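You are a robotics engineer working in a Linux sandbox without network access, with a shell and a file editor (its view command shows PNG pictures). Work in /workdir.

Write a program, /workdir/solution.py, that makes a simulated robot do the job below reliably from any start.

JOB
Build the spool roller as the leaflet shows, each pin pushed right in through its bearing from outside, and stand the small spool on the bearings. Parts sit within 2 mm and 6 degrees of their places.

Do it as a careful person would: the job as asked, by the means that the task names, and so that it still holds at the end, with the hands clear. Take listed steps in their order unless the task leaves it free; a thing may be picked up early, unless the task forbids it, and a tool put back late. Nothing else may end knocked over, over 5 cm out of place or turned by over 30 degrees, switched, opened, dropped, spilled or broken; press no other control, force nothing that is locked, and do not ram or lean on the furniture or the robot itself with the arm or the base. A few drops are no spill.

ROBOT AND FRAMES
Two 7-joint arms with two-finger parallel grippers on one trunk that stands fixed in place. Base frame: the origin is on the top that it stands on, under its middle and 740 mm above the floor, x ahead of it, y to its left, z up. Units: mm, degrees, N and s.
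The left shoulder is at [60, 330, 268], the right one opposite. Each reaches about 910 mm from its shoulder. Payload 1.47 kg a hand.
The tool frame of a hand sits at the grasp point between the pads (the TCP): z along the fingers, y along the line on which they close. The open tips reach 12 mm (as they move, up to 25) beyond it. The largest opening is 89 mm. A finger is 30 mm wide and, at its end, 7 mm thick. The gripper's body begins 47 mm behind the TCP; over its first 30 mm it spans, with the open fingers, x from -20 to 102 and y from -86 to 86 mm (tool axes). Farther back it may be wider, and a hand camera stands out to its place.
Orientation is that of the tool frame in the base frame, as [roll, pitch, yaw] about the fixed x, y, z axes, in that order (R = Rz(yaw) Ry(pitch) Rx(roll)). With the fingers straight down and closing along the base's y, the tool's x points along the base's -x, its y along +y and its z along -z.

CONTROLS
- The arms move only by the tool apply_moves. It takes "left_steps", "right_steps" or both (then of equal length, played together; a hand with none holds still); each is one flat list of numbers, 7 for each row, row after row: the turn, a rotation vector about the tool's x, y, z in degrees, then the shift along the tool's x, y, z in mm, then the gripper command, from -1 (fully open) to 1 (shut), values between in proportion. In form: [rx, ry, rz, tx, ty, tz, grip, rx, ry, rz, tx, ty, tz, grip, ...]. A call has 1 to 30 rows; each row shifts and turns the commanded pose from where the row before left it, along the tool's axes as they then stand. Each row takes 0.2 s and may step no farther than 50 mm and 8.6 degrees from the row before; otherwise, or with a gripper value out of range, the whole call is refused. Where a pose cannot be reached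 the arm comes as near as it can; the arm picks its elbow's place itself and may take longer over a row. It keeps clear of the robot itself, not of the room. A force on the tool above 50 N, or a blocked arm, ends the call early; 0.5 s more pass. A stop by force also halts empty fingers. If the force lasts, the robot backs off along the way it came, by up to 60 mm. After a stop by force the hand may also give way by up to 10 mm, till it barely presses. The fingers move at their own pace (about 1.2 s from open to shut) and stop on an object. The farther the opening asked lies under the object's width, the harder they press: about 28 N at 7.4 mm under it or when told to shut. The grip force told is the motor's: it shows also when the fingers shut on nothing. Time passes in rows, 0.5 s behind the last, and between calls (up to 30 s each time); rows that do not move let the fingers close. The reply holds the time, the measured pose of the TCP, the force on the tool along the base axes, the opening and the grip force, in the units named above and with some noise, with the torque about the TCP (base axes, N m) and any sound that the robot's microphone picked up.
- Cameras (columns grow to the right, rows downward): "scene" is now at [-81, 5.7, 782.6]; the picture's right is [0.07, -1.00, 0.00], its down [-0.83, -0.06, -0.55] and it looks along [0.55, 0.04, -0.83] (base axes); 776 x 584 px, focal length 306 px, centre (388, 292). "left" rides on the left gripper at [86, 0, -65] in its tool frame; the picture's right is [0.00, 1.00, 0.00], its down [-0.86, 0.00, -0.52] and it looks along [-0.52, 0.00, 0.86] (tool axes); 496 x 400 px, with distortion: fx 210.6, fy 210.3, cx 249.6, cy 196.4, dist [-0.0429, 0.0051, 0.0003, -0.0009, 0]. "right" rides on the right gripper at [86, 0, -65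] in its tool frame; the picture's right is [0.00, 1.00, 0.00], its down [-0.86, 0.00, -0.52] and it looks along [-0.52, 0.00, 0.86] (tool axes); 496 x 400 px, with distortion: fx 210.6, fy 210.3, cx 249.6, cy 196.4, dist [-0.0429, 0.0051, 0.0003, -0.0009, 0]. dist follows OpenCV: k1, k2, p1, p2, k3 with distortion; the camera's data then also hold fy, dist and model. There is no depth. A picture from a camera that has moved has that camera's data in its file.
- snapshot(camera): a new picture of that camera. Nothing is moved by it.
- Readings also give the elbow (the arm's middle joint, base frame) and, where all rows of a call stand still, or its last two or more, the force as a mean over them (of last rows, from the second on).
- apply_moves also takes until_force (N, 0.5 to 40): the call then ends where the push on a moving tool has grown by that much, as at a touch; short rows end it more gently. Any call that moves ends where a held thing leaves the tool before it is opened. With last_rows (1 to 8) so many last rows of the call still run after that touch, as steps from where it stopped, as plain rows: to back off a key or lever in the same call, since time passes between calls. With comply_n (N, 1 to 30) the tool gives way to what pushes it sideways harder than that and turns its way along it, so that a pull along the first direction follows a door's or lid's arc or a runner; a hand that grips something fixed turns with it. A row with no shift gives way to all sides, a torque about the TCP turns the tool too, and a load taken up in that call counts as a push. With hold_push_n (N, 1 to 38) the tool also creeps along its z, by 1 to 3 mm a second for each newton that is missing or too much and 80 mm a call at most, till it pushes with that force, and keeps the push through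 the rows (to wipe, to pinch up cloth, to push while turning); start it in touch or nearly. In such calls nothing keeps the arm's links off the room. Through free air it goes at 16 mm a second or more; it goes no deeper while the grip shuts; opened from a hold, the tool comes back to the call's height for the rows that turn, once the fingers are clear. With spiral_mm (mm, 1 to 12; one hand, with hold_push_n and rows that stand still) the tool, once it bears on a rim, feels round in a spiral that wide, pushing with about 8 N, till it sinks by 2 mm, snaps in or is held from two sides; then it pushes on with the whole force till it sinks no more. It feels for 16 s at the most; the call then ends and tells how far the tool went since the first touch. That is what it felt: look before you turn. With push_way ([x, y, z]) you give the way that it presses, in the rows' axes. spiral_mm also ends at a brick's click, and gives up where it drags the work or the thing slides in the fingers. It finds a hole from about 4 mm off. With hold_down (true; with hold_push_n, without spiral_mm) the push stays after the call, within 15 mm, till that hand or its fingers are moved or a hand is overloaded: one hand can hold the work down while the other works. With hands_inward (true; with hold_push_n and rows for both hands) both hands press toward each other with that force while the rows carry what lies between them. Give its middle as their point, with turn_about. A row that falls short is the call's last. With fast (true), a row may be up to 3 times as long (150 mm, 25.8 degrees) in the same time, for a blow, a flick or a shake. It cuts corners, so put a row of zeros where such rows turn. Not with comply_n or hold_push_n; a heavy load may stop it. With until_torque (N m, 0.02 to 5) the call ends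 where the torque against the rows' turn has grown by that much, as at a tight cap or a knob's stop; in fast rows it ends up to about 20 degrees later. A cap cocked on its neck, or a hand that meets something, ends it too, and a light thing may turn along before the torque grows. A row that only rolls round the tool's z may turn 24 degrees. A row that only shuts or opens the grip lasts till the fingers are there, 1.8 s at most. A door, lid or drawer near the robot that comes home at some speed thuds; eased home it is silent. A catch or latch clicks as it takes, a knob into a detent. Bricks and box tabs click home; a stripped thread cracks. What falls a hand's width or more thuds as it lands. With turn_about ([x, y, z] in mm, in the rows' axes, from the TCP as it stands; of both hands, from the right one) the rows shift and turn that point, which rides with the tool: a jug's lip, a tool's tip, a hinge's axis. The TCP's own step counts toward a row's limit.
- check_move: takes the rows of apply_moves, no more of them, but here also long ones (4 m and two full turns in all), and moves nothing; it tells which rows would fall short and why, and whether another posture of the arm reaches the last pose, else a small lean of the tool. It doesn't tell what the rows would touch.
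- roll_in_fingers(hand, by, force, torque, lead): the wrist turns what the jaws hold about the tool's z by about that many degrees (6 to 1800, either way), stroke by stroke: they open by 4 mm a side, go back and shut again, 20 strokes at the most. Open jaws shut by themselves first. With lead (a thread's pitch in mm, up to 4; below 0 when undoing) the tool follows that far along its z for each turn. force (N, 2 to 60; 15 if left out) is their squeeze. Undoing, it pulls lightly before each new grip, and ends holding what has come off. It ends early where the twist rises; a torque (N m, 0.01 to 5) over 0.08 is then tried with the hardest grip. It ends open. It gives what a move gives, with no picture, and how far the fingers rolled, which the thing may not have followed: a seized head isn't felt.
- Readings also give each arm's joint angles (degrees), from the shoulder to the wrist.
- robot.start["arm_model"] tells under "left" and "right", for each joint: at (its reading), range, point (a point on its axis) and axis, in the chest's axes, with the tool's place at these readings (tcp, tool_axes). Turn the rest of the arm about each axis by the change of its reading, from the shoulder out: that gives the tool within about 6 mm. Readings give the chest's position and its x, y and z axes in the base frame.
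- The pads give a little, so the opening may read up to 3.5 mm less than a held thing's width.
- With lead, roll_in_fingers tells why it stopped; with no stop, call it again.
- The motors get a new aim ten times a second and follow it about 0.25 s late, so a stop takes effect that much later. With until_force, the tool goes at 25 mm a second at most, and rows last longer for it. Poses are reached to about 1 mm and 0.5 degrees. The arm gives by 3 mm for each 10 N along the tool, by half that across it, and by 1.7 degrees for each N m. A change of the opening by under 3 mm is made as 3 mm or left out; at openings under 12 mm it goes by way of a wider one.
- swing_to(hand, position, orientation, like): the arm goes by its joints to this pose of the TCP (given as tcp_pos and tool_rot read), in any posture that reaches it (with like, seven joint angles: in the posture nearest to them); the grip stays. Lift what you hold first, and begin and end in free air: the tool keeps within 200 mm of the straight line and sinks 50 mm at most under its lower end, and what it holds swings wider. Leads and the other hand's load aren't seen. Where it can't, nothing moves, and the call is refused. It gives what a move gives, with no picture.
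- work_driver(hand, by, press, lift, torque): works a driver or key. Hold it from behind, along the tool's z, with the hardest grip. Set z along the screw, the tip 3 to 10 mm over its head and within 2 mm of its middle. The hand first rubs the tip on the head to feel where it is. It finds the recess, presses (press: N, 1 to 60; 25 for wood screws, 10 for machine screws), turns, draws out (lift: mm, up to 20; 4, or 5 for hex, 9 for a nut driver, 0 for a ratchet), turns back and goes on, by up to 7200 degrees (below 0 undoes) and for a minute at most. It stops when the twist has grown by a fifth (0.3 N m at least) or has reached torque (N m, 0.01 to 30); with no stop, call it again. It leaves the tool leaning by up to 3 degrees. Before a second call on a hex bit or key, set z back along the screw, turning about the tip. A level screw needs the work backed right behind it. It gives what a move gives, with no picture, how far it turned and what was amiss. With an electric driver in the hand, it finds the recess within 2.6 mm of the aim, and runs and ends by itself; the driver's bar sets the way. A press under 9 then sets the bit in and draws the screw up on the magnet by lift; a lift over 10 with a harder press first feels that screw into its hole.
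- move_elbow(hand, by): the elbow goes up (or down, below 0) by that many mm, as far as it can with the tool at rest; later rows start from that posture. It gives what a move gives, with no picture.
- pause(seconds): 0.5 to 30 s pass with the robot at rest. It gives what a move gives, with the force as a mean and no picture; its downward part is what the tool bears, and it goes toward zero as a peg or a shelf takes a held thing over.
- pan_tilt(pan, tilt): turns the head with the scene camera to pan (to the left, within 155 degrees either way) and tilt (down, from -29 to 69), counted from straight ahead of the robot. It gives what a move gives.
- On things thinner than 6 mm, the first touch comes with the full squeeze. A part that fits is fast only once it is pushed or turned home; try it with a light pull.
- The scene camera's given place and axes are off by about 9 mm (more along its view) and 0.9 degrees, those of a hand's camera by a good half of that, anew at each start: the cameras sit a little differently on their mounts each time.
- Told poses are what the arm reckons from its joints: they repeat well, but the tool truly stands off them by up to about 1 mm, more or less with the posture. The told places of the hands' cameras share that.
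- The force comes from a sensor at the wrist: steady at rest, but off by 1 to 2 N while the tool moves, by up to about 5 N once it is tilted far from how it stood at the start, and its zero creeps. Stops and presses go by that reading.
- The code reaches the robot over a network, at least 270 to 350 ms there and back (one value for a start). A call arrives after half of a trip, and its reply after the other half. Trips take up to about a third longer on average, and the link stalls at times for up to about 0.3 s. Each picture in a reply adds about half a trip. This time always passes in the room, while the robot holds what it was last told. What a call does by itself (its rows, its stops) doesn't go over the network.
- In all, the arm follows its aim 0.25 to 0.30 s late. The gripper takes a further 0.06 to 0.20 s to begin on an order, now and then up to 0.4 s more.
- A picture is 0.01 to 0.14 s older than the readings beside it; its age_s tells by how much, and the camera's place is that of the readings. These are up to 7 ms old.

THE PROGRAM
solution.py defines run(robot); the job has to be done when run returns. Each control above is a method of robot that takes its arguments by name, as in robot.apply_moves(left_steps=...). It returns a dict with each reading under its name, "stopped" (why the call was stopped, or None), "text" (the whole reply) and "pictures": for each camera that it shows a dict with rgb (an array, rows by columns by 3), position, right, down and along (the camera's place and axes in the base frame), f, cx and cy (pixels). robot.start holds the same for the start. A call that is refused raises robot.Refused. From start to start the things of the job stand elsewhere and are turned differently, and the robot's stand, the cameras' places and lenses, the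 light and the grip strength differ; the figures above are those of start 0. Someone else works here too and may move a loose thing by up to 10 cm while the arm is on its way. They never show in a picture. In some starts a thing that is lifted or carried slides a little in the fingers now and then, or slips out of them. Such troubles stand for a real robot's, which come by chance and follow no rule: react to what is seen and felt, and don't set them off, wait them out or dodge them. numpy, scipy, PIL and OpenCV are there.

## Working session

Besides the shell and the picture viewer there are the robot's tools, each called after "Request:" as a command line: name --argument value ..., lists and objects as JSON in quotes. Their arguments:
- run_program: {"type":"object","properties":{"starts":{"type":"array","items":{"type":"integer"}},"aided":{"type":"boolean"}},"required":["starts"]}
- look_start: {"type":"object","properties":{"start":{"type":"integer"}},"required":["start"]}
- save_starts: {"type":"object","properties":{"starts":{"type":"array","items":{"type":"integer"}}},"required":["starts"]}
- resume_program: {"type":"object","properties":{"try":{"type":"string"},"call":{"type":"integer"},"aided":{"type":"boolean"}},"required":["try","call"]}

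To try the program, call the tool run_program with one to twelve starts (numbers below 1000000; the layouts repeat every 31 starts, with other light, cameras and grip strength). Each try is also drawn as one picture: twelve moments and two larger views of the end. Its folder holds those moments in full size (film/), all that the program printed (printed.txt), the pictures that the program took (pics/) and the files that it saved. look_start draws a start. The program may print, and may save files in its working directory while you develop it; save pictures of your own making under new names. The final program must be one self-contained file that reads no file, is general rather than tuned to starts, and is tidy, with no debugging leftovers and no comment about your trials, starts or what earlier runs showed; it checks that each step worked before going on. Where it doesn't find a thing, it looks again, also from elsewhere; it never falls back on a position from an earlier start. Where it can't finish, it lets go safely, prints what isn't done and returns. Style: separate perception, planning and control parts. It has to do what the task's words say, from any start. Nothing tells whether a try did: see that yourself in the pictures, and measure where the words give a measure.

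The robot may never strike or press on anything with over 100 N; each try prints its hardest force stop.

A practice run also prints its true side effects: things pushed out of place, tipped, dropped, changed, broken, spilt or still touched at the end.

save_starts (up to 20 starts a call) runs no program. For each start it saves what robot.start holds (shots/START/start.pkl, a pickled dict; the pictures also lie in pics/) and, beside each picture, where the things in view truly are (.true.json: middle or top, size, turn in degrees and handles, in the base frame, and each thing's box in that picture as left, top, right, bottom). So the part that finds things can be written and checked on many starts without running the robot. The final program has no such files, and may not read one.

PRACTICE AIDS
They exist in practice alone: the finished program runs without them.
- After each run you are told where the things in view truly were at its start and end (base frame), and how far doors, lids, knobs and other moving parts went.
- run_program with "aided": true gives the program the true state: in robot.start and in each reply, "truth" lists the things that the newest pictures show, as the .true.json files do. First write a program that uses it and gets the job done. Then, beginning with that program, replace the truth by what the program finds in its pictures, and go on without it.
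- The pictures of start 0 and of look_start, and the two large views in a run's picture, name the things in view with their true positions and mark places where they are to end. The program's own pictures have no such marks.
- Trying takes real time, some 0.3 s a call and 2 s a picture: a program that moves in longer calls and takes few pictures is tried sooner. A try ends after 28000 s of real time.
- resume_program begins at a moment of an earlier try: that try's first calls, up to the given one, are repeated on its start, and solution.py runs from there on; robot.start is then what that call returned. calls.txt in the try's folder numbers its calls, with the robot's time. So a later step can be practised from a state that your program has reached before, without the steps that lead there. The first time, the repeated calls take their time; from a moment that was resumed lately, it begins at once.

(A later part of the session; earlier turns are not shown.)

Request:
run_program --starts '[90,135,32,33,34,37,38,39,41,43,44,45]'

```text
start 90: the program ran to its end; ended at 681 s after 381 calls; force stops 1, the hardest at 50 N; side effects: none; picture: runs/041_start90/film.png
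truly, at the start (base frame, mm): roller base middle [499.0, 85.0, 22.0], turned 99.0 degrees; skate bearing middle [415.0, -269.0, 21.0], turned 90.0 degrees; axle pin middle [510.0, -269.0, 11.0], turned 90.0 degrees; skate bearing middle [415.0, -213.0, 21.0], turned 90.0 degrees; axle pin middle [510.0, -213.0, 11.0], turned 90.0 degrees; skate bearing middle [415.0, -157.0, 21.0], turned 90.0 degrees; axle pin middle [500.0, -157.0, 11.0], turned 90.0 degrees; skate bearing middle [415.0, -101.0, 21.0], turned 90.0 degrees; axle pin middle [500.0, -101.0, 11.0], turned 90.0 degrees; small spool middle [479.0, 386.0, 76.0], turned 85.0 degrees; leaflet middle [246.0, 64.0, 133.0], turned 89.0 degrees; roller parts tray middle [465.0, -185.0, 9.0], turned 90.0 degrees
truly, at the end (base frame, mm): roller base middle [499.0, 58.0, 22.0], turned 179.0 degrees; skate bearing middle [539.0, 78.0, 25.0], turned 179.0 degrees; axle pin middle [459.0, 30.0, 26.0], turned 179.0 degrees; axle pin middle [539.0, 29.0, 26.0], turned 179.0 degrees; axle pin middle [459.0, 87.0, 26.0], turned 179.0 degrees; skate bearing middle [459.0, 38.0, 26.0], turned -1.0 degrees; axle pin middle [540.0, 86.0, 26.0], turned 179.0 degrees; small spool middle [499.0, 58.0, 96.0], turned -1.0 degrees; small spool tray middle [478.0, 385.0, 8.0], turned 85.0 degrees; roller parts tray middle [464.0, -185.0, 9.0], turned 90.0 degrees; leaflet middle [246.0, 64.0, 133.0], turned 89.0 degrees
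[call 252]    stop 252 stopped in row 3 (right hand): the force on the tool passed its limit at 50 N (the readings are from after the stop); the commande

start 135: the program ran to its end; ended at 147 s after 84 calls; force stops 0; side effects: none; picture: runs/041_start135/film.png
truly, at the start (base frame, mm): skate bearing middle [139.0, -165.0, 21.0], turned 45.0 degrees; axle pin middle [206.0, -233.0, 11.0], turned 45.0 degrees; skate bearing middle [178.0, -126.0, 21.0], turned 45.0 degrees; axle pin middle [245.0, -193.0, 11.0], turned 45.0 degrees; skate bearing middle [218.0, -86.0, 21.0], turned 45.0 degrees; axle pin middle [278.0, -146.0, 11.0], turned 45.0 degrees; skate bearing middle [257.0, -47.0, 21.0], turned 45.0 degrees; axle pin middle [318.0, -107.0, 11.0], turned 45.0 degrees; small spool middle [617.0, 252.0, 76.0], turned 67.0 degrees; leaflet middle [508.0, -33.0, 76.0], turned 135.0 degrees; roller parts tray middle [233.0, -141.0, 9.0], turned 45.0 degrees; small spool tray middle [617.0, 252.0, 8.0], turned 67.0 degrees
truly, at the end (base frame, mm): skate bearing middle [139.0, -165.0, 21.0], turned 45.0 degrees; axle pin middle [206.0, -233.0, 11.0], turned 45.0 degrees; skate bearing middle [178.0, -126.0, 21.0], turned 45.0 degrees; axle pin middle [245.0, -193.0, 11.0], turned 45.0 degrees; skate bearing middle [218.0, -86.0, 21.0], turned 45.0 degrees; axle pin middle [278.0, -146.0, 11.0], turned 45.0 degrees; skate bearing middle [257.0, -47.0, 21.0], turned 45.0 degrees; axle pin middle [318.0, -107.0, 11.0], turned 45.0 degrees; small spool middle [617.0, 252.0, 76.0], turned 67.0 degrees; small spool tray middle [617.0, 252.0, 8.0], turned 67.0 degrees
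[call 27] Setback: no camera shows the base.
[call 54] Setback: no camera shows the base.
[call 81] Not done: the base could not be found. 4 bearings, 4 pins and the spool are not in place.

start 32: the program ran to its end; ended at 698 s after 389 calls; force stops 0; side effects: none; picture: runs/041_start32/film.png
truly, at the start (base frame, mm): roller base middle [468.0, 77.0, 22.0], turned 19.0 degrees; skate bearing middle [139.0, -165.0, 21.0], turned 45.0 degrees; axle pin middle [206.0, -233.0, 11.0], turned 45.0 degrees; skate bearing middle [178.0, -126.0, 21.0], turned 45.0 degrees; axle pin middle [245.0, -193.0, 11.0], turned 45.0 degrees; skate bearing middle [218.0, -86.0, 21.0], turned 45.0 degrees; axle pin middle [278.0, -146.0, 11.0], turned 45.0 degrees; skate bearing middle [257.0, -47.0, 21.0], turned 45.0 degrees; axle pin middle [317.0, -107.0, 11.0], turned 45.0 degrees; small spool middle [632.0, 303.0, 76.0], turned 53.0 degrees; leaflet middle [234.0, 261.0, 133.0], turned 43.0 degrees; small spool tray middle [632.0, 303.0, 8.0], turned 53.0 degrees; roller parts tray middle [233.0, -141.0, 9.0], turned 45.0 degrees
truly, at the end (base frame, mm): roller base middle [468.0, 33.0, 22.0], turned 5.0 degrees; skate bearing middle [509.0, 16.0, 25.0], turned -176.0 degrees; axle pin middle [430.0, 1.0, 26.0], turned 5.0 degrees; skate bearing middle [430.0, 9.0, 26.0], turned 5.0 degrees; axle pin middle [510.0, 8.0, 26.0], turned 4.0 degrees; small spool middle [468.0, 33.0, 96.0], turned 5.0 degrees; small spool tray middle [631.0, 304.0, 8.0], turned 53.0 degrees; leaflet middle [234.0, 261.0, 133.0], turned 43.0 degrees

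start 33: the program ran to its end; ended at 808 s after 461 calls; force stops 0; side effects: none; picture: runs/041_start33/film.png
truly, at the start (base frame, mm): roller base middle [499.0, 46.0, 22.0], turned 98.0 degrees; skate bearing middle [424.0, -319.0, 21.0], turned 100.0 degrees; axle pin middle [517.0, -302.0, 11.0], turned 100.0 degrees; skate bearing middle [414.0, -264.0, 21.0], turned 100.0 degrees; axle pin middle [507.0, -247.0, 11.0], turned 100.0 degrees; skate bearing middle [404.0, -209.0, 21.0], turned 100.0 degrees; axle pin middle [487.0, -194.0, 11.0], turned 100.0 degrees; skate bearing middle [394.0, -154.0, 21.0], turned 100.0 degrees; axle pin middle [477.0, -138.0, 11.0], turned 100.0 degrees; small spool middle [452.0, 358.0, 76.0], turned 89.0 degrees; leaflet middle [203.0, 36.0, 133.0], turned 95.0 degrees; roller parts tray middle [458.0, -227.0, 9.0], turned 100.0 degrees; small spool tray middle [452.0, 358.0, 8.0], turned 89.0 degrees
truly, at the end (base frame, mm): roller base middle [530.0, 55.0, 22.0], turned -180.0 degrees; skate bearing middle [570.0, 76.0, 25.0], turned -179.0 degrees; axle pin middle [490.0, 26.0, 26.0], turned -179.0 degrees; axle pin middle [570.0, 27.0, 26.0], turned -180.0 degrees; skate bearing middle [490.0, 76.0, 26.0], turned 1.0 degrees; axle pin middle [490.0, 83.0, 26.0], turned -180.0 degrees; skate bearing middle [490.0, 34.0, 26.0], turned 0.0 degrees; axle pin middle [570.0, 84.0, 26.0], turned -179.0 degrees; small spool middle [530.0, 55.0, 96.0], turned 1.0 degrees; small spool tray middle [452.0, 357.0, 8.0], turned 89.0 degrees; roller parts tray middle [458.0, -227.0, 9.0], turned 100.0 degrees
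[call 318] Setback: the pin is not where it was.

start 34: the program ran to its end; ended at 791 s after 430 calls; force stops 0; side effects: none; picture: runs/041_start34/film.png
truly, at the start (base frame, mm): roller base middle [446.0, 80.0, 22.0], turned 87.0 degrees; skate bearing middle [398.0, -295.0, 21.0], turned 88.0 degrees; axle pin middle [493.0, -298.0, 11.0], turned 88.0 degrees; skate bearing middle [400.0, -239.0, 21.0], turned 88.0 degrees; axle pin middle [495.0, -243.0, 11.0], turned 88.0 degrees; skate bearing middle [403.0, -183.0, 21.0], turned 88.0 degrees; axle pin middle [488.0, -186.0, 11.0], turned 88.0 degrees; skate bearing middle [405.0, -127.0, 21.0], turned 88.0 degrees; axle pin middle [490.0, -130.0, 11.0], turned 88.0 degrees; small spool middle [483.0, 303.0, 76.0], turned 120.0 degrees; leaflet middle [217.0, 31.0, 133.0], turned 91.0 degrees; roller parts tray middle [451.0, -213.0, 9.0], turned 88.0 degrees; small spool tray middle [483.0, 303.0, 8.0], turned 120.0 degrees
truly, at the end (base frame, mm): roller base middle [448.0, 29.0, 22.0], turned 18.0 degrees; skate bearing middle [480.0, 60.0, 26.0], turned -162.0 degrees; axle pin middle [418.0, -11.0, 26.0], turned -162.0 degrees; skate bearing middle [492.0, 21.0, 26.0], turned -162.0 degrees; axle pin middle [495.0, 14.0, 26.0], turned -162.0 degrees; axle pin middle [401.0, 45.0, 26.0], turned -162.0 degrees; skate bearing middle [416.0, -3.0, 26.0], turned 18.0 degrees; axle pin middle [478.0, 68.0, 26.0], turned -162.0 degrees; small spool middle [448.0, 29.0, 96.0], turned 17.0 degrees; small spool tray middle [483.0, 303.0, 8.0], turned 120.0 degrees; roller parts tray middle [451.0, -213.0, 9.0], turned 88.0 degrees; leaflet middle [217.0, 31.0, 133.0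], turned 91.0 degrees
[call 327] Setback: the pin is not where it was.

start 37: the program ran to its end; ended at 663 s after 393 calls; force stops 0; side effects: none; picture: runs/041_start37/film.png
truly, at the start (base frame, mm): roller base middle [443.0, 53.0, 22.0], turned 61.0 degrees; skate bearing middle [147.0, -137.0, 21.0], turned 46.0 degrees; axle pin middle [215.0, -203.0, 11.0], turned 46.0 degrees; skate bearing middle [186.0, -97.0, 21.0], turned 46.0 degrees; axle pin middle [254.0, -163.0, 11.0], turned 46.0 degrees; skate bearing middle [225.0, -57.0, 21.0], turned 46.0 degrees; axle pin middle [286.0, -116.0, 11.0], turned 46.0 degrees; skate bearing middle [264.0, -16.0, 21.0], turned 46.0 degrees; axle pin middle [325.0, -75.0, 11.0], turned 46.0 degrees; small spool middle [638.0, 256.0, 76.0], turned 59.0 degrees; leaflet middle [233.0, 262.0, 133.0], turned 46.0 degrees; small spool tray middle [638.0, 256.0, 8.0], turned 59.0 degrees; roller parts tray middle [242.0, -111.0, 9.0], turned 46.0 degrees
truly, at the end (base frame, mm): roller base middle [443.0, 46.0, 22.0], turned 15.0 degrees; skate bearing middle [476.0, 76.0, 26.0], turned -165.0 degrees; axle pin middle [397.0, 62.0, 26.0], turned 15.0 degrees; skate bearing middle [487.0, 36.0, 25.0], turned -165.0 degrees; axle pin middle [412.0, 8.0, 26.0], turned -165.0 degrees; axle pin middle [489.0, 29.0, 26.0], turned 15.0 degrees; skate bearing middle [410.0, 15.0, 25.0], turned 15.0 degrees; axle pin middle [474.0, 83.0, 26.0], turned -165.0 degrees; small spool middle [443.0, 45.0, 96.0], turned 15.0 degrees; small spool tray middle [637.0, 255.0, 8.0], turned 59.0 degrees; leaflet middle [233.0, 262.0, 133.0], turned 46.0 degrees

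start 38: the program ran to its end; ended at 693 s after 406 calls; force stops 1, the hardest at 50 N; side effects: none; picture: runs/041_start38/film.png
truly, at the start (base frame, mm): roller base middle [466.0, 51.0, 22.0], turned 88.0 degrees; skate bearing middle [396.0, -304.0, 21.0], turned 88.0 degrees; axle pin middle [491.0, -306.0, 11.0], turned 88.0 degrees; skate bearing middle [397.0, -248.0, 21.0], turned 88.0 degrees; axle pin middle [492.0, -250.0, 11.0], turned 88.0 degrees; skate bearing middle [399.0, -192.0, 21.0], turned 88.0 degrees; axle pin middle [484.0, -194.0, 11.0], turned 88.0 degrees; skate bearing middle [401.0, -136.0, 21.0], turned 88.0 degrees; axle pin middle [486.0, -138.0, 11.0], turned 88.0 degrees; small spool middle [491.0, 305.0, 76.0], turned 100.0 degrees; leaflet middle [209.0, 50.0, 133.0], turned 89.0 degrees; roller parts tray middle [448.0, -221.0, 9.0], turned 88.0 degrees; small spool tray middle [491.0, 305.0, 8.0], turned 100.0 degrees
truly, at the end (base frame, mm): roller base middle [435.0, 24.0, 22.0], turned 14.0 degrees; skate bearing middle [468.0, 54.0, 26.0], turned -166.0 degrees; axle pin middle [403.0, -13.0, 26.0], turned -166.0 degrees; skate bearing middle [478.0, 14.0, 25.0], turned -166.0 degrees; axle pin middle [480.0, 6.0, 26.0], turned -166.0 degrees; skate bearing middle [391.0, 35.0, 26.0], turned 14.0 degrees; axle pin middle [389.0, 42.0, 26.0], turned -166.0 degrees; skate bearing middle [401.0, -5.0, 26.0], turned 14.0 degrees; axle pin middle [467.0, 61.0, 26.0], turned -166.0 degrees; small spool middle [435.0, 23.0, 96.0], turned 14.0 degrees; small spool tray middle [490.0, 306.0, 8.0], turned 100.0 degrees; roller parts tray middle [448.0, -221.0, 9.0], turned 88.0 degrees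; leaflet middle [209.0, 50.0, 133.0], turned 89.0 degrees
[call 321]    stop 321 stopped in row 2 (left hand): the force on the tool passed its limit at 50 N (the readings are from after the stop); the commanded

start 39: the program ran to its end; ended at 810 s after 449 calls; force stops 0; side effects: none; picture: runs/041_start39/film.png
truly, at the start (base frame, mm): roller base middle [472.0, 69.0, 22.0], turned 111.0 degrees; skate bearing middle [391.0, -278.0, 21.0], turned 85.0 degrees; axle pin middle [486.0, -286.0, 11.0], turned 85.0 degrees; skate bearing middle [396.0, -222.0, 21.0], turned 85.0 degrees; axle pin middle [490.0, -230.0, 11.0], turned 85.0 degrees; skate bearing middle [400.0, -166.0, 21.0], turned 85.0 degrees; axle pin middle [485.0, -173.0, 11.0], turned 85.0 degrees; skate bearing middle [405.0, -110.0, 21.0], turned 85.0 degrees; axle pin middle [490.0, -117.0, 11.0], turned 85.0 degrees; small spool middle [503.0, 298.0, 76.0], turned 61.0 degrees; roller parts tray middle [448.0, -198.0, 9.0], turned 85.0 degrees; leaflet middle [196.0, 25.0, 133.0], turned 91.0 degrees; small spool tray middle [503.0, 298.0, 8.0], turned 61.0 degrees
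truly, at the end (base frame, mm): roller base middle [486.0, 58.0, 22.0], turned 140.0 degrees; skate bearing middle [530.0, 49.0, 26.0], turned 140.0 degrees; axle pin middle [437.0, 62.0, 26.0], turned 140.0 degrees; skate bearing middle [504.0, 17.0, 26.0], turned 141.0 degrees; axle pin middle [499.0, 11.0, 26.0], turned 140.0 degrees; axle pin middle [474.0, 106.0, 26.0], turned 140.0 degrees; skate bearing middle [442.0, 68.0, 26.0], turned -40.0 degrees; axle pin middle [535.0, 55.0, 26.0], turned 140.0 degrees; small spool middle [487.0, 59.0, 96.0], turned -40.0 degrees; small spool tray middle [503.0, 298.0, 8.0], turned 61.0 degrees; roller parts tray middle [448.0, -198.0, 9.0], turned 85.0 degrees
[call 216] Setback: the pin is not where it was.

start 41: the program ran to its end; ended at 806 s after 459 calls; force stops 1, the hardest at 50 N; side effects: none; picture: runs/041_start41/film.png
truly, at the start (base frame, mm): roller base middle [454.0, 76.0, 22.0], turned 75.0 degrees; skate bearing middle [156.0, -134.0, 21.0], turned 50.0 degrees; axle pin middle [228.0, -196.0, 11.0], turned 50.0 degrees; skate bearing middle [192.0, -92.0, 21.0], turned 50.0 degrees; axle pin middle [265.0, -153.0, 11.0], turned 50.0 degrees; skate bearing middle [229.0, -49.0, 21.0], turned 50.0 degrees; axle pin middle [293.0, -104.0, 11.0], turned 50.0 degrees; skate bearing middle [265.0, -6.0, 21.0], turned 50.0 degrees; axle pin middle [330.0, -62.0, 11.0], turned 50.0 degrees; small spool middle [607.0, 245.0, 76.0], turned 31.0 degrees; leaflet middle [254.0, 271.0, 133.0], turned 48.0 degrees; roller parts tray middle [249.0, -103.0, 9.0], turned 50.0 degrees; small spool tray middle [607.0, 245.0, 8.0], turned 31.0 degrees
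truly, at the end (base frame, mm): roller base middle [423.0, 54.0, 22.0], turned 0.0 degrees; skate bearing middle [463.0, 75.0, 26.0], turned 180.0 degrees; axle pin middle [383.0, 84.0, 26.0], turned 0.0 degrees; skate bearing middle [462.0, 34.0, 26.0], turned 180.0 degrees; axle pin middle [382.0, 26.0, 26.0], turned 180.0 degrees; skate bearing middle [383.0, 76.0, 26.0], turned 0.0 degrees; axle pin middle [463.0, 26.0, 26.0], turned 0.0 degrees; skate bearing middle [383.0, 34.0, 26.0], turned 0.0 degrees; axle pin middle [463.0, 82.0, 26.0], turned 180.0 degrees; small spool middle [423.0, 55.0, 96.0], turned 0.0 degrees; small spool tray middle [609.0, 244.0, 8.0], turned 31.0 degrees; leaflet middle [254.0, 271.0, 133.0], turned 48.0 degrees
[call 261]    stop 261 stopped in row 2 (right hand): the force on the tool passed its limit at 50 N (the readings are from after the stop); the commande
[call 278] Setback: the pin is not where it was.

start 43: the program ran to its end; ended at 700 s after 393 calls; force stops 0; side effects: none; picture: runs/041_start43/film.png
truly, at the start (base frame, mm): roller base middle [434.0, 93.0, 22.0], turned 81.0 degrees; skate bearing middle [143.0, -138.0, 21.0], turned 43.0 degrees; axle pin middle [208.0, -207.0, 11.0], turned 43.0 degrees; skate bearing middle [184.0, -100.0, 21.0], turned 43.0 degrees; axle pin middle [248.0, -169.0, 11.0], turned 43.0 degrees; skate bearing middle [225.0, -61.0, 21.0], turned 43.0 degrees; axle pin middle [283.0, -124.0, 11.0], turned 43.0 degrees; skate bearing middle [265.0, -23.0, 21.0], turned 43.0 degrees; axle pin middle [323.0, -85.0, 11.0], turned 43.0 degrees; small spool middle [640.0, 264.0, 76.0], turned 28.0 degrees; leaflet middle [236.0, 255.0, 133.0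], turned 51.0 degrees; roller parts tray middle [238.0, -117.0, 9.0], turned 43.0 degrees; small spool tray middle [640.0, 264.0, 8.0], turned 28.0 degrees
truly, at the end (base frame, mm): roller base middle [434.0, 64.0, 22.0], turned -1.0 degrees; skate bearing middle [475.0, 83.0, 25.0], turned 179.0 degrees; axle pin middle [395.0, 93.0, 26.0], turned -1.0 degrees; skate bearing middle [474.0, 42.0, 26.0], turned 179.0 degrees; axle pin middle [394.0, 36.0, 26.0], turned 179.0 degrees; skate bearing middle [395.0, 86.0, 26.0], turned -1.0 degrees; axle pin middle [474.0, 35.0, 26.0], turned -1.0 degrees; skate bearing middle [394.0, 43.0, 26.0], turned -1.0 degrees; axle pin middle [475.0, 91.0, 26.0], turned 179.0 degrees; small spool middle [434.0, 63.0, 96.0], turned -1.0 degrees; small spool tray middle [639.0, 264.0, 8.0], turned 28.0 degrees; leaflet middle [236.0, 255.0, 133.0], turned 51.0 degrees

start 44: the program ran to its end; ended at 701 s after 410 calls; force stops 0; side effects: none; picture: runs/041_start44/film.png
truly, at the start (base frame, mm): roller base middle [518.0, -43.0, 22.0], turned 69.0 degrees; skate bearing middle [404.0, -386.0, 21.0], turned 77.0 degrees; axle pin middle [496.0, -407.0, 11.0], turned 77.0 degrees; skate bearing middle [416.0, -331.0, 21.0], turned 77.0 degrees; axle pin middle [509.0, -352.0, 11.0], turned 77.0 degrees; skate bearing middle [428.0, -277.0, 21.0], turned 77.0 degrees; axle pin middle [511.0, -295.0, 11.0], turned 77.0 degrees; skate bearing middle [440.0, -222.0, 21.0], turned 77.0 degrees; axle pin middle [523.0, -241.0, 11.0], turned 77.0 degrees; small spool middle [451.0, 266.0, 76.0], turned 119.0 degrees; leaflet middle [202.0, -45.0, 133.0], turned 94.0 degrees; roller parts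 tray middle [471.0, -315.0, 9.0], turned 77.0 degrees; small spool tray middle [451.0, 266.0, 8.0], turned 119.0 degrees
truly, at the end (base frame, mm): roller base middle [515.0, -88.0, 22.0], turned 180.0 degrees; skate bearing middle [475.0, -109.0, 26.0], turned 0.0 degrees; axle pin middle [555.0, -60.0, 26.0], turned 0.0 degrees; skate bearing middle [475.0, -67.0, 25.0], turned -1.0 degrees; axle pin middle [475.0, -59.0, 26.0], turned 0.0 degrees; skate bearing middle [555.0, -109.0, 26.0], turned 180.0 degrees; axle pin middle [475.0, -117.0, 26.0], turned 0.0 degrees; skate bearing middle [556.0, -68.0, 26.0], turned 180.0 degrees; axle pin middle [555.0, -116.0, 26.0], turned 0.0 degrees; small spool middle [515.0, -87.0, 96.0], turned 0.0 degrees; roller parts tray middle [471.0, -315.0, 9.0], turned 77.0 degrees; small spool tray middle [451.0, 266.0, 8.0], turned 119.0 degrees

start 45: the program ran to its end; ended at 702 s after 391 calls; force stops 1, the hardest at 50 N; side effects: none; picture: runs/041_start45/film.png
truly, at the start (base frame, mm): roller base middle [475.0, 36.0, 22.0], turned 49.0 degrees; skate bearing middle [142.0, -144.0, 21.0], turned 44.0 degrees; axle pin middle [207.0, -212.0, 11.0], turned 44.0 degrees; skate bearing middle [182.0, -105.0, 21.0], turned 44.0 degrees; axle pin middle [248.0, -174.0, 11.0], turned 44.0 degrees; skate bearing middle [222.0, -66.0, 21.0], turned 44.0 degrees; axle pin middle [281.0, -128.0, 11.0], turned 44.0 degrees; skate bearing middle [263.0, -28.0, 21.0], turned 44.0 degrees; axle pin middle [322.0, -89.0, 11.0], turned 44.0 degrees; small spool middle [631.0, 261.0, 76.0], turned 70.0 degrees; small spool tray middle [631.0, 261.0, 8.0], turned 70.0 degrees; leaflet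 middle [219.0, 239.0, 133.0], turned 54.0 degrees; roller parts tray middle [237.0, -122.0, 9.0], turned 44.0 degrees
truly, at the end (base frame, mm): roller base middle [477.0, 39.0, 22.0], turned 1.0 degrees; skate bearing middle [517.0, 61.0, 26.0], turned -179.0 degrees; axle pin middle [437.0, 67.0, 26.0], turned 1.0 degrees; skate bearing middle [518.0, 19.0, 25.0], turned -179.0 degrees; axle pin middle [438.0, 10.0, 26.0], turned -179.0 degrees; skate bearing middle [437.0, 60.0, 26.0], turned 1.0 degrees; axle pin middle [518.0, 11.0, 26.0], turned 1.0 degrees; skate bearing middle [438.0, 18.0, 26.0], turned 1.0 degrees; axle pin middle [517.0, 68.0, 26.0], turned -179.0 degrees; small spool middle [477.0, 38.0, 96.0], turned 1.0 degrees; leaflet middle [219.0, 239.0, 133.0], turned 54.0 degrees; small spool tray middle [631.0, 261.0, 8.0], turned 70.0 degrees
[call 305]    stop 305 stopped in row 2 (right hand): the force on the tool passed its limit at 50 N (the readings are from after the stop); the commande
```

```bash
cd /workdir && cp -r src bak/src_041 && cat dev/drop.py; grep -h -B3 "left the tool" runs/0[23]*/log.txt | grep -v "^--\|Setback" | cut -c1-130 | tail -70
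```

```text
import json
def run(robot):
    j=Job(robot); b=j.bench
    b.survey(Picture(robot.start['pictures']['scene']),['leaflet'])
    j.survey(list(b.KINDS)); j.inspect()
    rng=np.random.default_rng(int(abs(b.base[0,3]*1000))%9973)
    def drop(arm,src):
        for _ in range(20):
            s=rng.uniform(0.05,1.1); dst=moved(b.base,[rng.choice([-40,40]),rng.choice([-21,21]),0])
            xy=src[:2]+(dst-src)[:2]*s
            goal=shift(*xy,rng.uniform(100,130))@turn('z',rng.uniform(-40,40))@frame(rotation=arm.aim[:3,:3])
            try: j.pilot.go(arm,[[goal]],arm.opening); break
            except Setback: pass
        arm.set_opening(arm.opening+10); arm.load=None
        _b.print('dropped at',xy.round())
    for k in range(4):
        try: arm=j.fetch_bearing()
        except Setback as e: _b.print(e); j.recover(); continue
        drop(arm,arm.taken_at[:3,3])
    for k in range(3):
        try:
            pins=loose_pins(j.view_tray(),b)
            pins=[p for p in pins if abs((inv(b.tray)@p)[1,3]+40)<14]
            side,pin=j.planner.pick_pin(pins,['right']); arm=j.pilot.alone(j.arms[side]); j.fetch_pin(arm,pin)
        except Setback as e: _b.print(e); j.recover(); continue
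        drop(arm,arm.taken_at[:3,3])
    _b.print('READY at call',_c[0])
    for a in j.arms.values(): j.pilot.park(a)
    r=robot.snapshot(camera='scene'); T=[t for t in r['truth'] if t['name'] in('skate bearing','axle pin')]
    _pk.dump(dict(truth=r['truth'],bench={k:v for k,v in vars(b).items()},scene=r['pictures']['scene']),open('state.pkl','wb'))
    arm=j.pilot.alone(j.arms['right']); shots=[]
    def shot(tag):
        arm.look(); shots.append((_n[0],tag))
    j.view_tray(); shots.append((_n[0],'tray')); j.inspect(); shots.append((_n[0],'base'))
    arm.set_opening(30)
    for k,t in enumerate(T):
        _b.print(t['name'],t['centre'],t['yaw'],t['tilt'])
        c=np.array(t['centre'])
        if c[2]<-5 or (t['name']=='axle pin' and t['tilt']==90 and c[2]==11 and k%2): continue
        for yaw in (0,60):
            try:
                j.pilot.go(arm,[[view_pose(c,yaw+y,85)] for y in (0,-120,120)],30); shot(k)
            except Setback as e: _b.print(e)
    _pk.dump(shots,open('shots.pkl','wb'))
   [p11] route right [225.66 -61.98  97.5  167.51  65.89   0.  ] [ 58.22 -16.94   0.06 158.33   0.03  38.6   15.31] [ 0 40]
   [p12] bearing 0.74 [ 0.11  1.22  0.    0.    0.   -0.13]
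   [p12] route right [ 394.93   89.99  102.65 -179.76    0.42   -0.21] [ 51.47  21.14  -0.06 111.18   0.09  47.41  51.62] [40 40]
   stop 68 stopped in row 2 (right hand): the held thing left the tool; the commanded pose is now the measured one
   [p19] route left [ 142.12 -144.26   97.5   167.05   67.03    0.  ] [ 80.2   12.62  -0.03 124.48   0.01  42.91 123.88] [0 0]
   [p19] mount 0.94 [ 0.34 -1.52 -0.52  0.17 -0.45  0.26]
   [p21] bearing 0.59 [0.75 0.04 0.   0.   0.   0.02]
   stop 110 stopped in row 4 (left hand): the held thing left the tool; the commanded pose is now the measured one
   [p11] route right [ 395.16 -191.32   97.5   123.89  130.59    0.  ] [ 22.51  -7.45  -0.   149.27  -0.    38.18 -70.52] [ 0 40]
   [p12] bearing 0.80 [ 0.17 -0.33  0.    0.    0.   -0.48]
   [p12] route right [ 453.71   49.15  102.1  -179.99    0.05    0.13] [ 43.95  22.98  -0.04 108.45   0.1   48.63  43.87] [40 40]
   stop 70 stopped (right hand): the held thing left the tool; the commanded pose is now the measured one
   heard 70 heard: thud
   [p14] route right [ 398.27 -247.29   97.5   123.77  130.69    0.  ] [ 13.77 -10.19   0.   152.08  -0.    38.11 -79.35] [ 0 40]
   [p15] bearing 0.79 [ 0.13  0.12  0.    0.    0.   -0.77]
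   [p15] route right [453.73  49.48 102.2  179.98  -0.15  -0.13] [ 43.97  23.02  -0.03 108.37   0.08  48.69  43.98] [40 40]
   stop 87 stopped (right hand): the held thing left the tool; the commanded pose is now the measured one
   heard 87 heard: thud
   [p39] pin fit 0.92 [ 200.26 -222.89   11.5     0.      0.    -51.65]
== fit_pin [(-1, 1)] t 459.6 call 266
   [p39] route left [ 428.42   97.     96.29 -125.85 -128.28    0.1 ] [ 32.25   5.58   0.03 134.15  -0.01  40.58 123.38] [40 40]
   stop 268 stopped (left hand): the held thing left the tool; the commanded pose is now the measured one
   heard 268 heard: thud
   [p10] pocket 0.33
   [p10] route right [ 420.76 -385.06   97.5   118.26  135.7     0.  ] [  -8.67   -7.11    0.02  148.82    0.01   38.28 -106.52] [
   [p11] bearing 0.72 [ 0.3  -0.64  0.    0.    0.   -0.1 ]
   stop 66 stopped in row 4 (right hand): the held thing left the tool; the commanded pose is now the measured one
   [p4] route right [287.06 -34.19  97.5  170.13  58.79   0.  ] [ 52.32  -5.65   0.13 147.3    0.03  38.34  14.31] [ 0 40]
   [p5] bearing 0.74 [ 0.27  0.13  0.    0.    0.   -0.8 ]
   [p5] route right [353.28  29.07 102.99 179.37  13.84   0.01] [ 50.81   9.15  -0.05 128.15  -0.09  42.76  42.  ] [40 40]
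   stop 22 stopped (right hand): the held thing left the tool; the commanded pose is now the measured one
   [p15] route right [ 394.95 -191.36   97.5   123.74  130.72    0.  ] [ 22.44  -7.58   0.04 149.28   0.02  38.3  -70.69] [ 0 40]
   [p16] bearing 0.81 [-0.17 -0.64  0.    0.    0.    0.08]
   [p16] grasp [-0.06 -0.39 -0.4  -0.1  -0.1  -0.06] 7.30 [-0.3  0.3  0.6]
   stop 83 stopped in row 5 (right hand): the held thing left the tool; the commanded pose is now the measured one
   [p16] bearing 0.75 [-0.22  0.54  0.    0.    0.    1.14]
   [p16] grasp [-0.2  -0.36  0.4  -0.1   0.2   0.12] 7.00 [0.2 0.4 0.9]
   [p16] route right [ 458.79   82.25  102.53 -179.82    0.18   -0.32] [ 45.94  27.4    0.03 101.54  -0.06  50.78  46.12] [40 40]
   stop 85 stopped (right hand): the held thing left the tool; the commanded pose is now the measured one
   heard 85 heard: thud
   [p23] route right [ 450.8  -158.78   91.5   127.81 -126.75   -0.  ] [ 23.6    4.5    0.07 136.57  -0.03  38.93 113.22] [40 40]
   [p24] closer 0.90 [0.21 1.12 0.   0.   0.  ]
   [p24] grasp [ 1.05 -0.58  0.2   0.1   0.    0.07] 7.00 [0.1 0.2 0.9]
   stop 124 stopped in row 5 (right hand): the held thing left the tool; the commanded pose is now the measured one
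   [p158] closer 0.94 [ 0.43 -0.43  0.    0.    0.  ]
   [p158] grasp [-0.04 -0.32 -0.3  -0.1   0.3  -0.2 ] 7.00 [-0.2  0.1  0.8]
   [p158] route right [458.19  82.19 103.69 179.82  -0.11  -0.23] [ 45.98  27.55   0.03 100.98  -0.06  51.7   46.11] [40 40]
   stop 785 stopped (right hand): the held thing left the tool; the commanded pose is now the measured one
   heard 785 heard: thud
   [p26] route left [ 154.44 -137.68   97.5   170.06   58.98    0.  ] [ 78.54  11.97   0.04 125.44  -0.02  42.59 116.86] [ 0 40]
   [p27] bearing 0.78 [ 0.17  0.56  0.    0.    0.   -0.46]
   [p27] grasp [-0.34 -0.7   0.6  -0.4   0.1   0.06] 7.20 [ 0.  -0.2 -0.2]
   stop 143 stopped in row 5 (left hand): the held thing left the tool; the commanded pose is now the measured one
   [p31] grasp [ 0.05  0.76  0.1   0.    0.   -0.23] 14.80 [ 0.  -0.5  0.5]
== fit_pin [(-1, -1)] t 295.5 call 172
   [p31] route right [ 477.79 -142.83   94.8  -126.89  127.67   -0.03] [ 24.1    9.11   0.05 129.82  -0.03  41.05 114.52] [40 40]
   stop 175 stopped in row 2 (right hand): the held thing left the tool; the commanded pose is now the measured one
   [p22] bearing 0.76 [-0.8  -0.18  0.    0.    0.    0.09]
   [p22] grasp [-0.2   0.06  0.6   0.1   0.1  -0.05] 6.80 [0.1 0.1 0.2]
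   [p22] route right [ 556.77  -94.84  101.84 -179.97    0.24   -0.09] [ 48.08  25.67 -25.33 107.46  14.03  49.84  15.98] [40 90]
   stop 118 stopped (right hand): the held thing left the tool; the commanded pose is now the measured one
   heard 118 heard: thud
   [p21] route right [ 405.06 -141.41   97.5   131.84  122.55    0.  ] [ 28.65  -2.     0.02 143.16   0.01  38.85 -57.17] [ 0 40]
   [p22] bearing 0.77 [0.39 0.7  0.   0.   0.   0.15]
   [p22] grasp [ 0.09  0.33 -0.2   0.1  -0.   -0.08] 6.70 [ 0.1 -0.3  0.4]
   stop 118 stopped in row 5 (right hand): the held thing left the tool; the commanded pose is now the measured one
```

```bash
cd /workdir; ls; wc -l src/*; cat dev/mk.sh; cat dev/dbg.py; ls runs | tail -5
```

```text
bak
dev
pics
runs
shots
solution.py
src
start0
tab.py
   166 src/a_geometry.py
   122 src/b_models.py
   196 src/c_picture.py
   460 src/d_find.py
   413 src/e_plan.py
   225 src/f_control.py
   599 src/g_job.py
  2181 total
cd /workdir; cat src/[a-z]_*.py dev/dbg.py $1 > solution.py; python -c "import ast;ast.parse(open(\"solution.py\").read())"
import pickle as _pk,sys,linecache
np.set_printoptions(precision=2,suppress=True,linewidth=170)
_n=[0]
import builtins as _b
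_logf=open('log.txt','w')
def print(*a):
    _b.print(*a,file=_logf,flush=True)
    if a and isinstance(a[0],str) and (a[0].startswith(('Setback','Not done','   stop','   heard'))): _b.print(f'[call {_c[0]}]',*[str(x)[:130] for x in a])
def _wrap_look():
    old=Picture.__init__
    def init(self,data,tool=None,opening=None,mount=None,load=None):
        old(self,data,tool,opening,mount,load)
        _n[0]+=1; self.n=_n[0]
        if mount is CAMERA_MOUNT and sys._getframe(1).f_lineno and 'camera_mount' in linecache.getline(sys._getframe(1).f_code.co_filename,sys._getframe(1).f_lineno): _n[0]-=1; return
        if SAVE: _pk.dump(dict(data=data,tool=tool,opening=opening,mount=mount,load=None if load is None else ([k for k in ('PIN','SPOOL','BEARING') if globals()[k] is load[0]][0],load[1])),open(f'p{_n[0]:03d}.pkl','wb'))
    Picture.__init__=init
SAVE=True
_wrap_look()
def six(T): return np.r_[T[:3,3],rotation_vector(T)].round(2)
_TR=[None]
def truths(reply):
    T={}
    for t in reply.get('truth',[]): T.setdefault(t['name'],[]).append(t)
    return T

def LOG(*a):
    def f(x):
        if isinstance(x,np.ndarray): return str(six(x) if x.shape==(4,4) and (x[3]==(0,0,0,1)).all() else x.round(2))
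        if isinstance(x,(float,np.floating)): return f'{x:.2f}'
        if isinstance(x,Kind): return [k for k,v in globals().items() if v is x and k.endswith('KIND')][0]
        return str(x)
    print(f'   [p{_n[0]}]',*map(f,a))

def _trace():
    for name in ('inspect','move_base','fetch_bearing','fit_bearing','fetch_pin','fit_pin','press_again','fetch_spool','stand_spool','survey','recover','fetch_stray','put_down','find_stray'):
        def make(name,old):
            def f(self,*a,**k):
                print('==',name,[x for x in a if isinstance(x,(tuple,list))],'t',self.link.reply['time_s'],'call',_c[0]);return old(self,*a,**k)
            return f
        if hasattr(Job,name): setattr(Job,name,make(name,getattr(Job,name)))
    oc,os_=Link.call,Link.snapshot
    def call(self,*a,**k):
        _c[0]+=1;r=oc(self,*a,**k)
        if r and 'on the row' not in r: print('   stop',_c[0],r)
        for l in self.reply['text'].split('\n'):
            if 'sound' in l.lower() or 'heard' in l: print('   heard',_c[0],l[:150])
        return r
    def snap(self,c):
        self.call('pause',seconds=0.5); full=self.robot.snapshot(camera=c); _c[0]+=1
        if 'truth' in full: _pk.dump(full['truth'],open(f't{_n[0]+1:03d}.pkl','wb')); _TR[0]=full['truth']
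        return full['pictures'][c]
    Link.call,Link.snapshot=call,snap
_c=[0]
_trace()

def _truth_log():
    old=SmallPart.measure
    def measure(self,pictures,place,bench):
        r=old(self,pictures,place,bench)
        T=[t for t in (_TR[0] or []) if self.name in t['name'] and norm(np.array(t['centre'][:2])-place[:2])<30]
        print('      measured',None if r is None else r.round(1),'truth',[(t['centre'],t['yaw'],t['tilt']) for t in T])
        return r
    SmallPart.measure=measure
_truth_log()
_run=run
def run(robot):
    if 'scene' not in robot.start.get('pictures',{}):
        robot.start['pictures']=robot.snapshot(camera='scene')['pictures']; _c[0]+=1
    _run(robot)
041_start41
041_start43
041_start44
041_start45
041_start90
```

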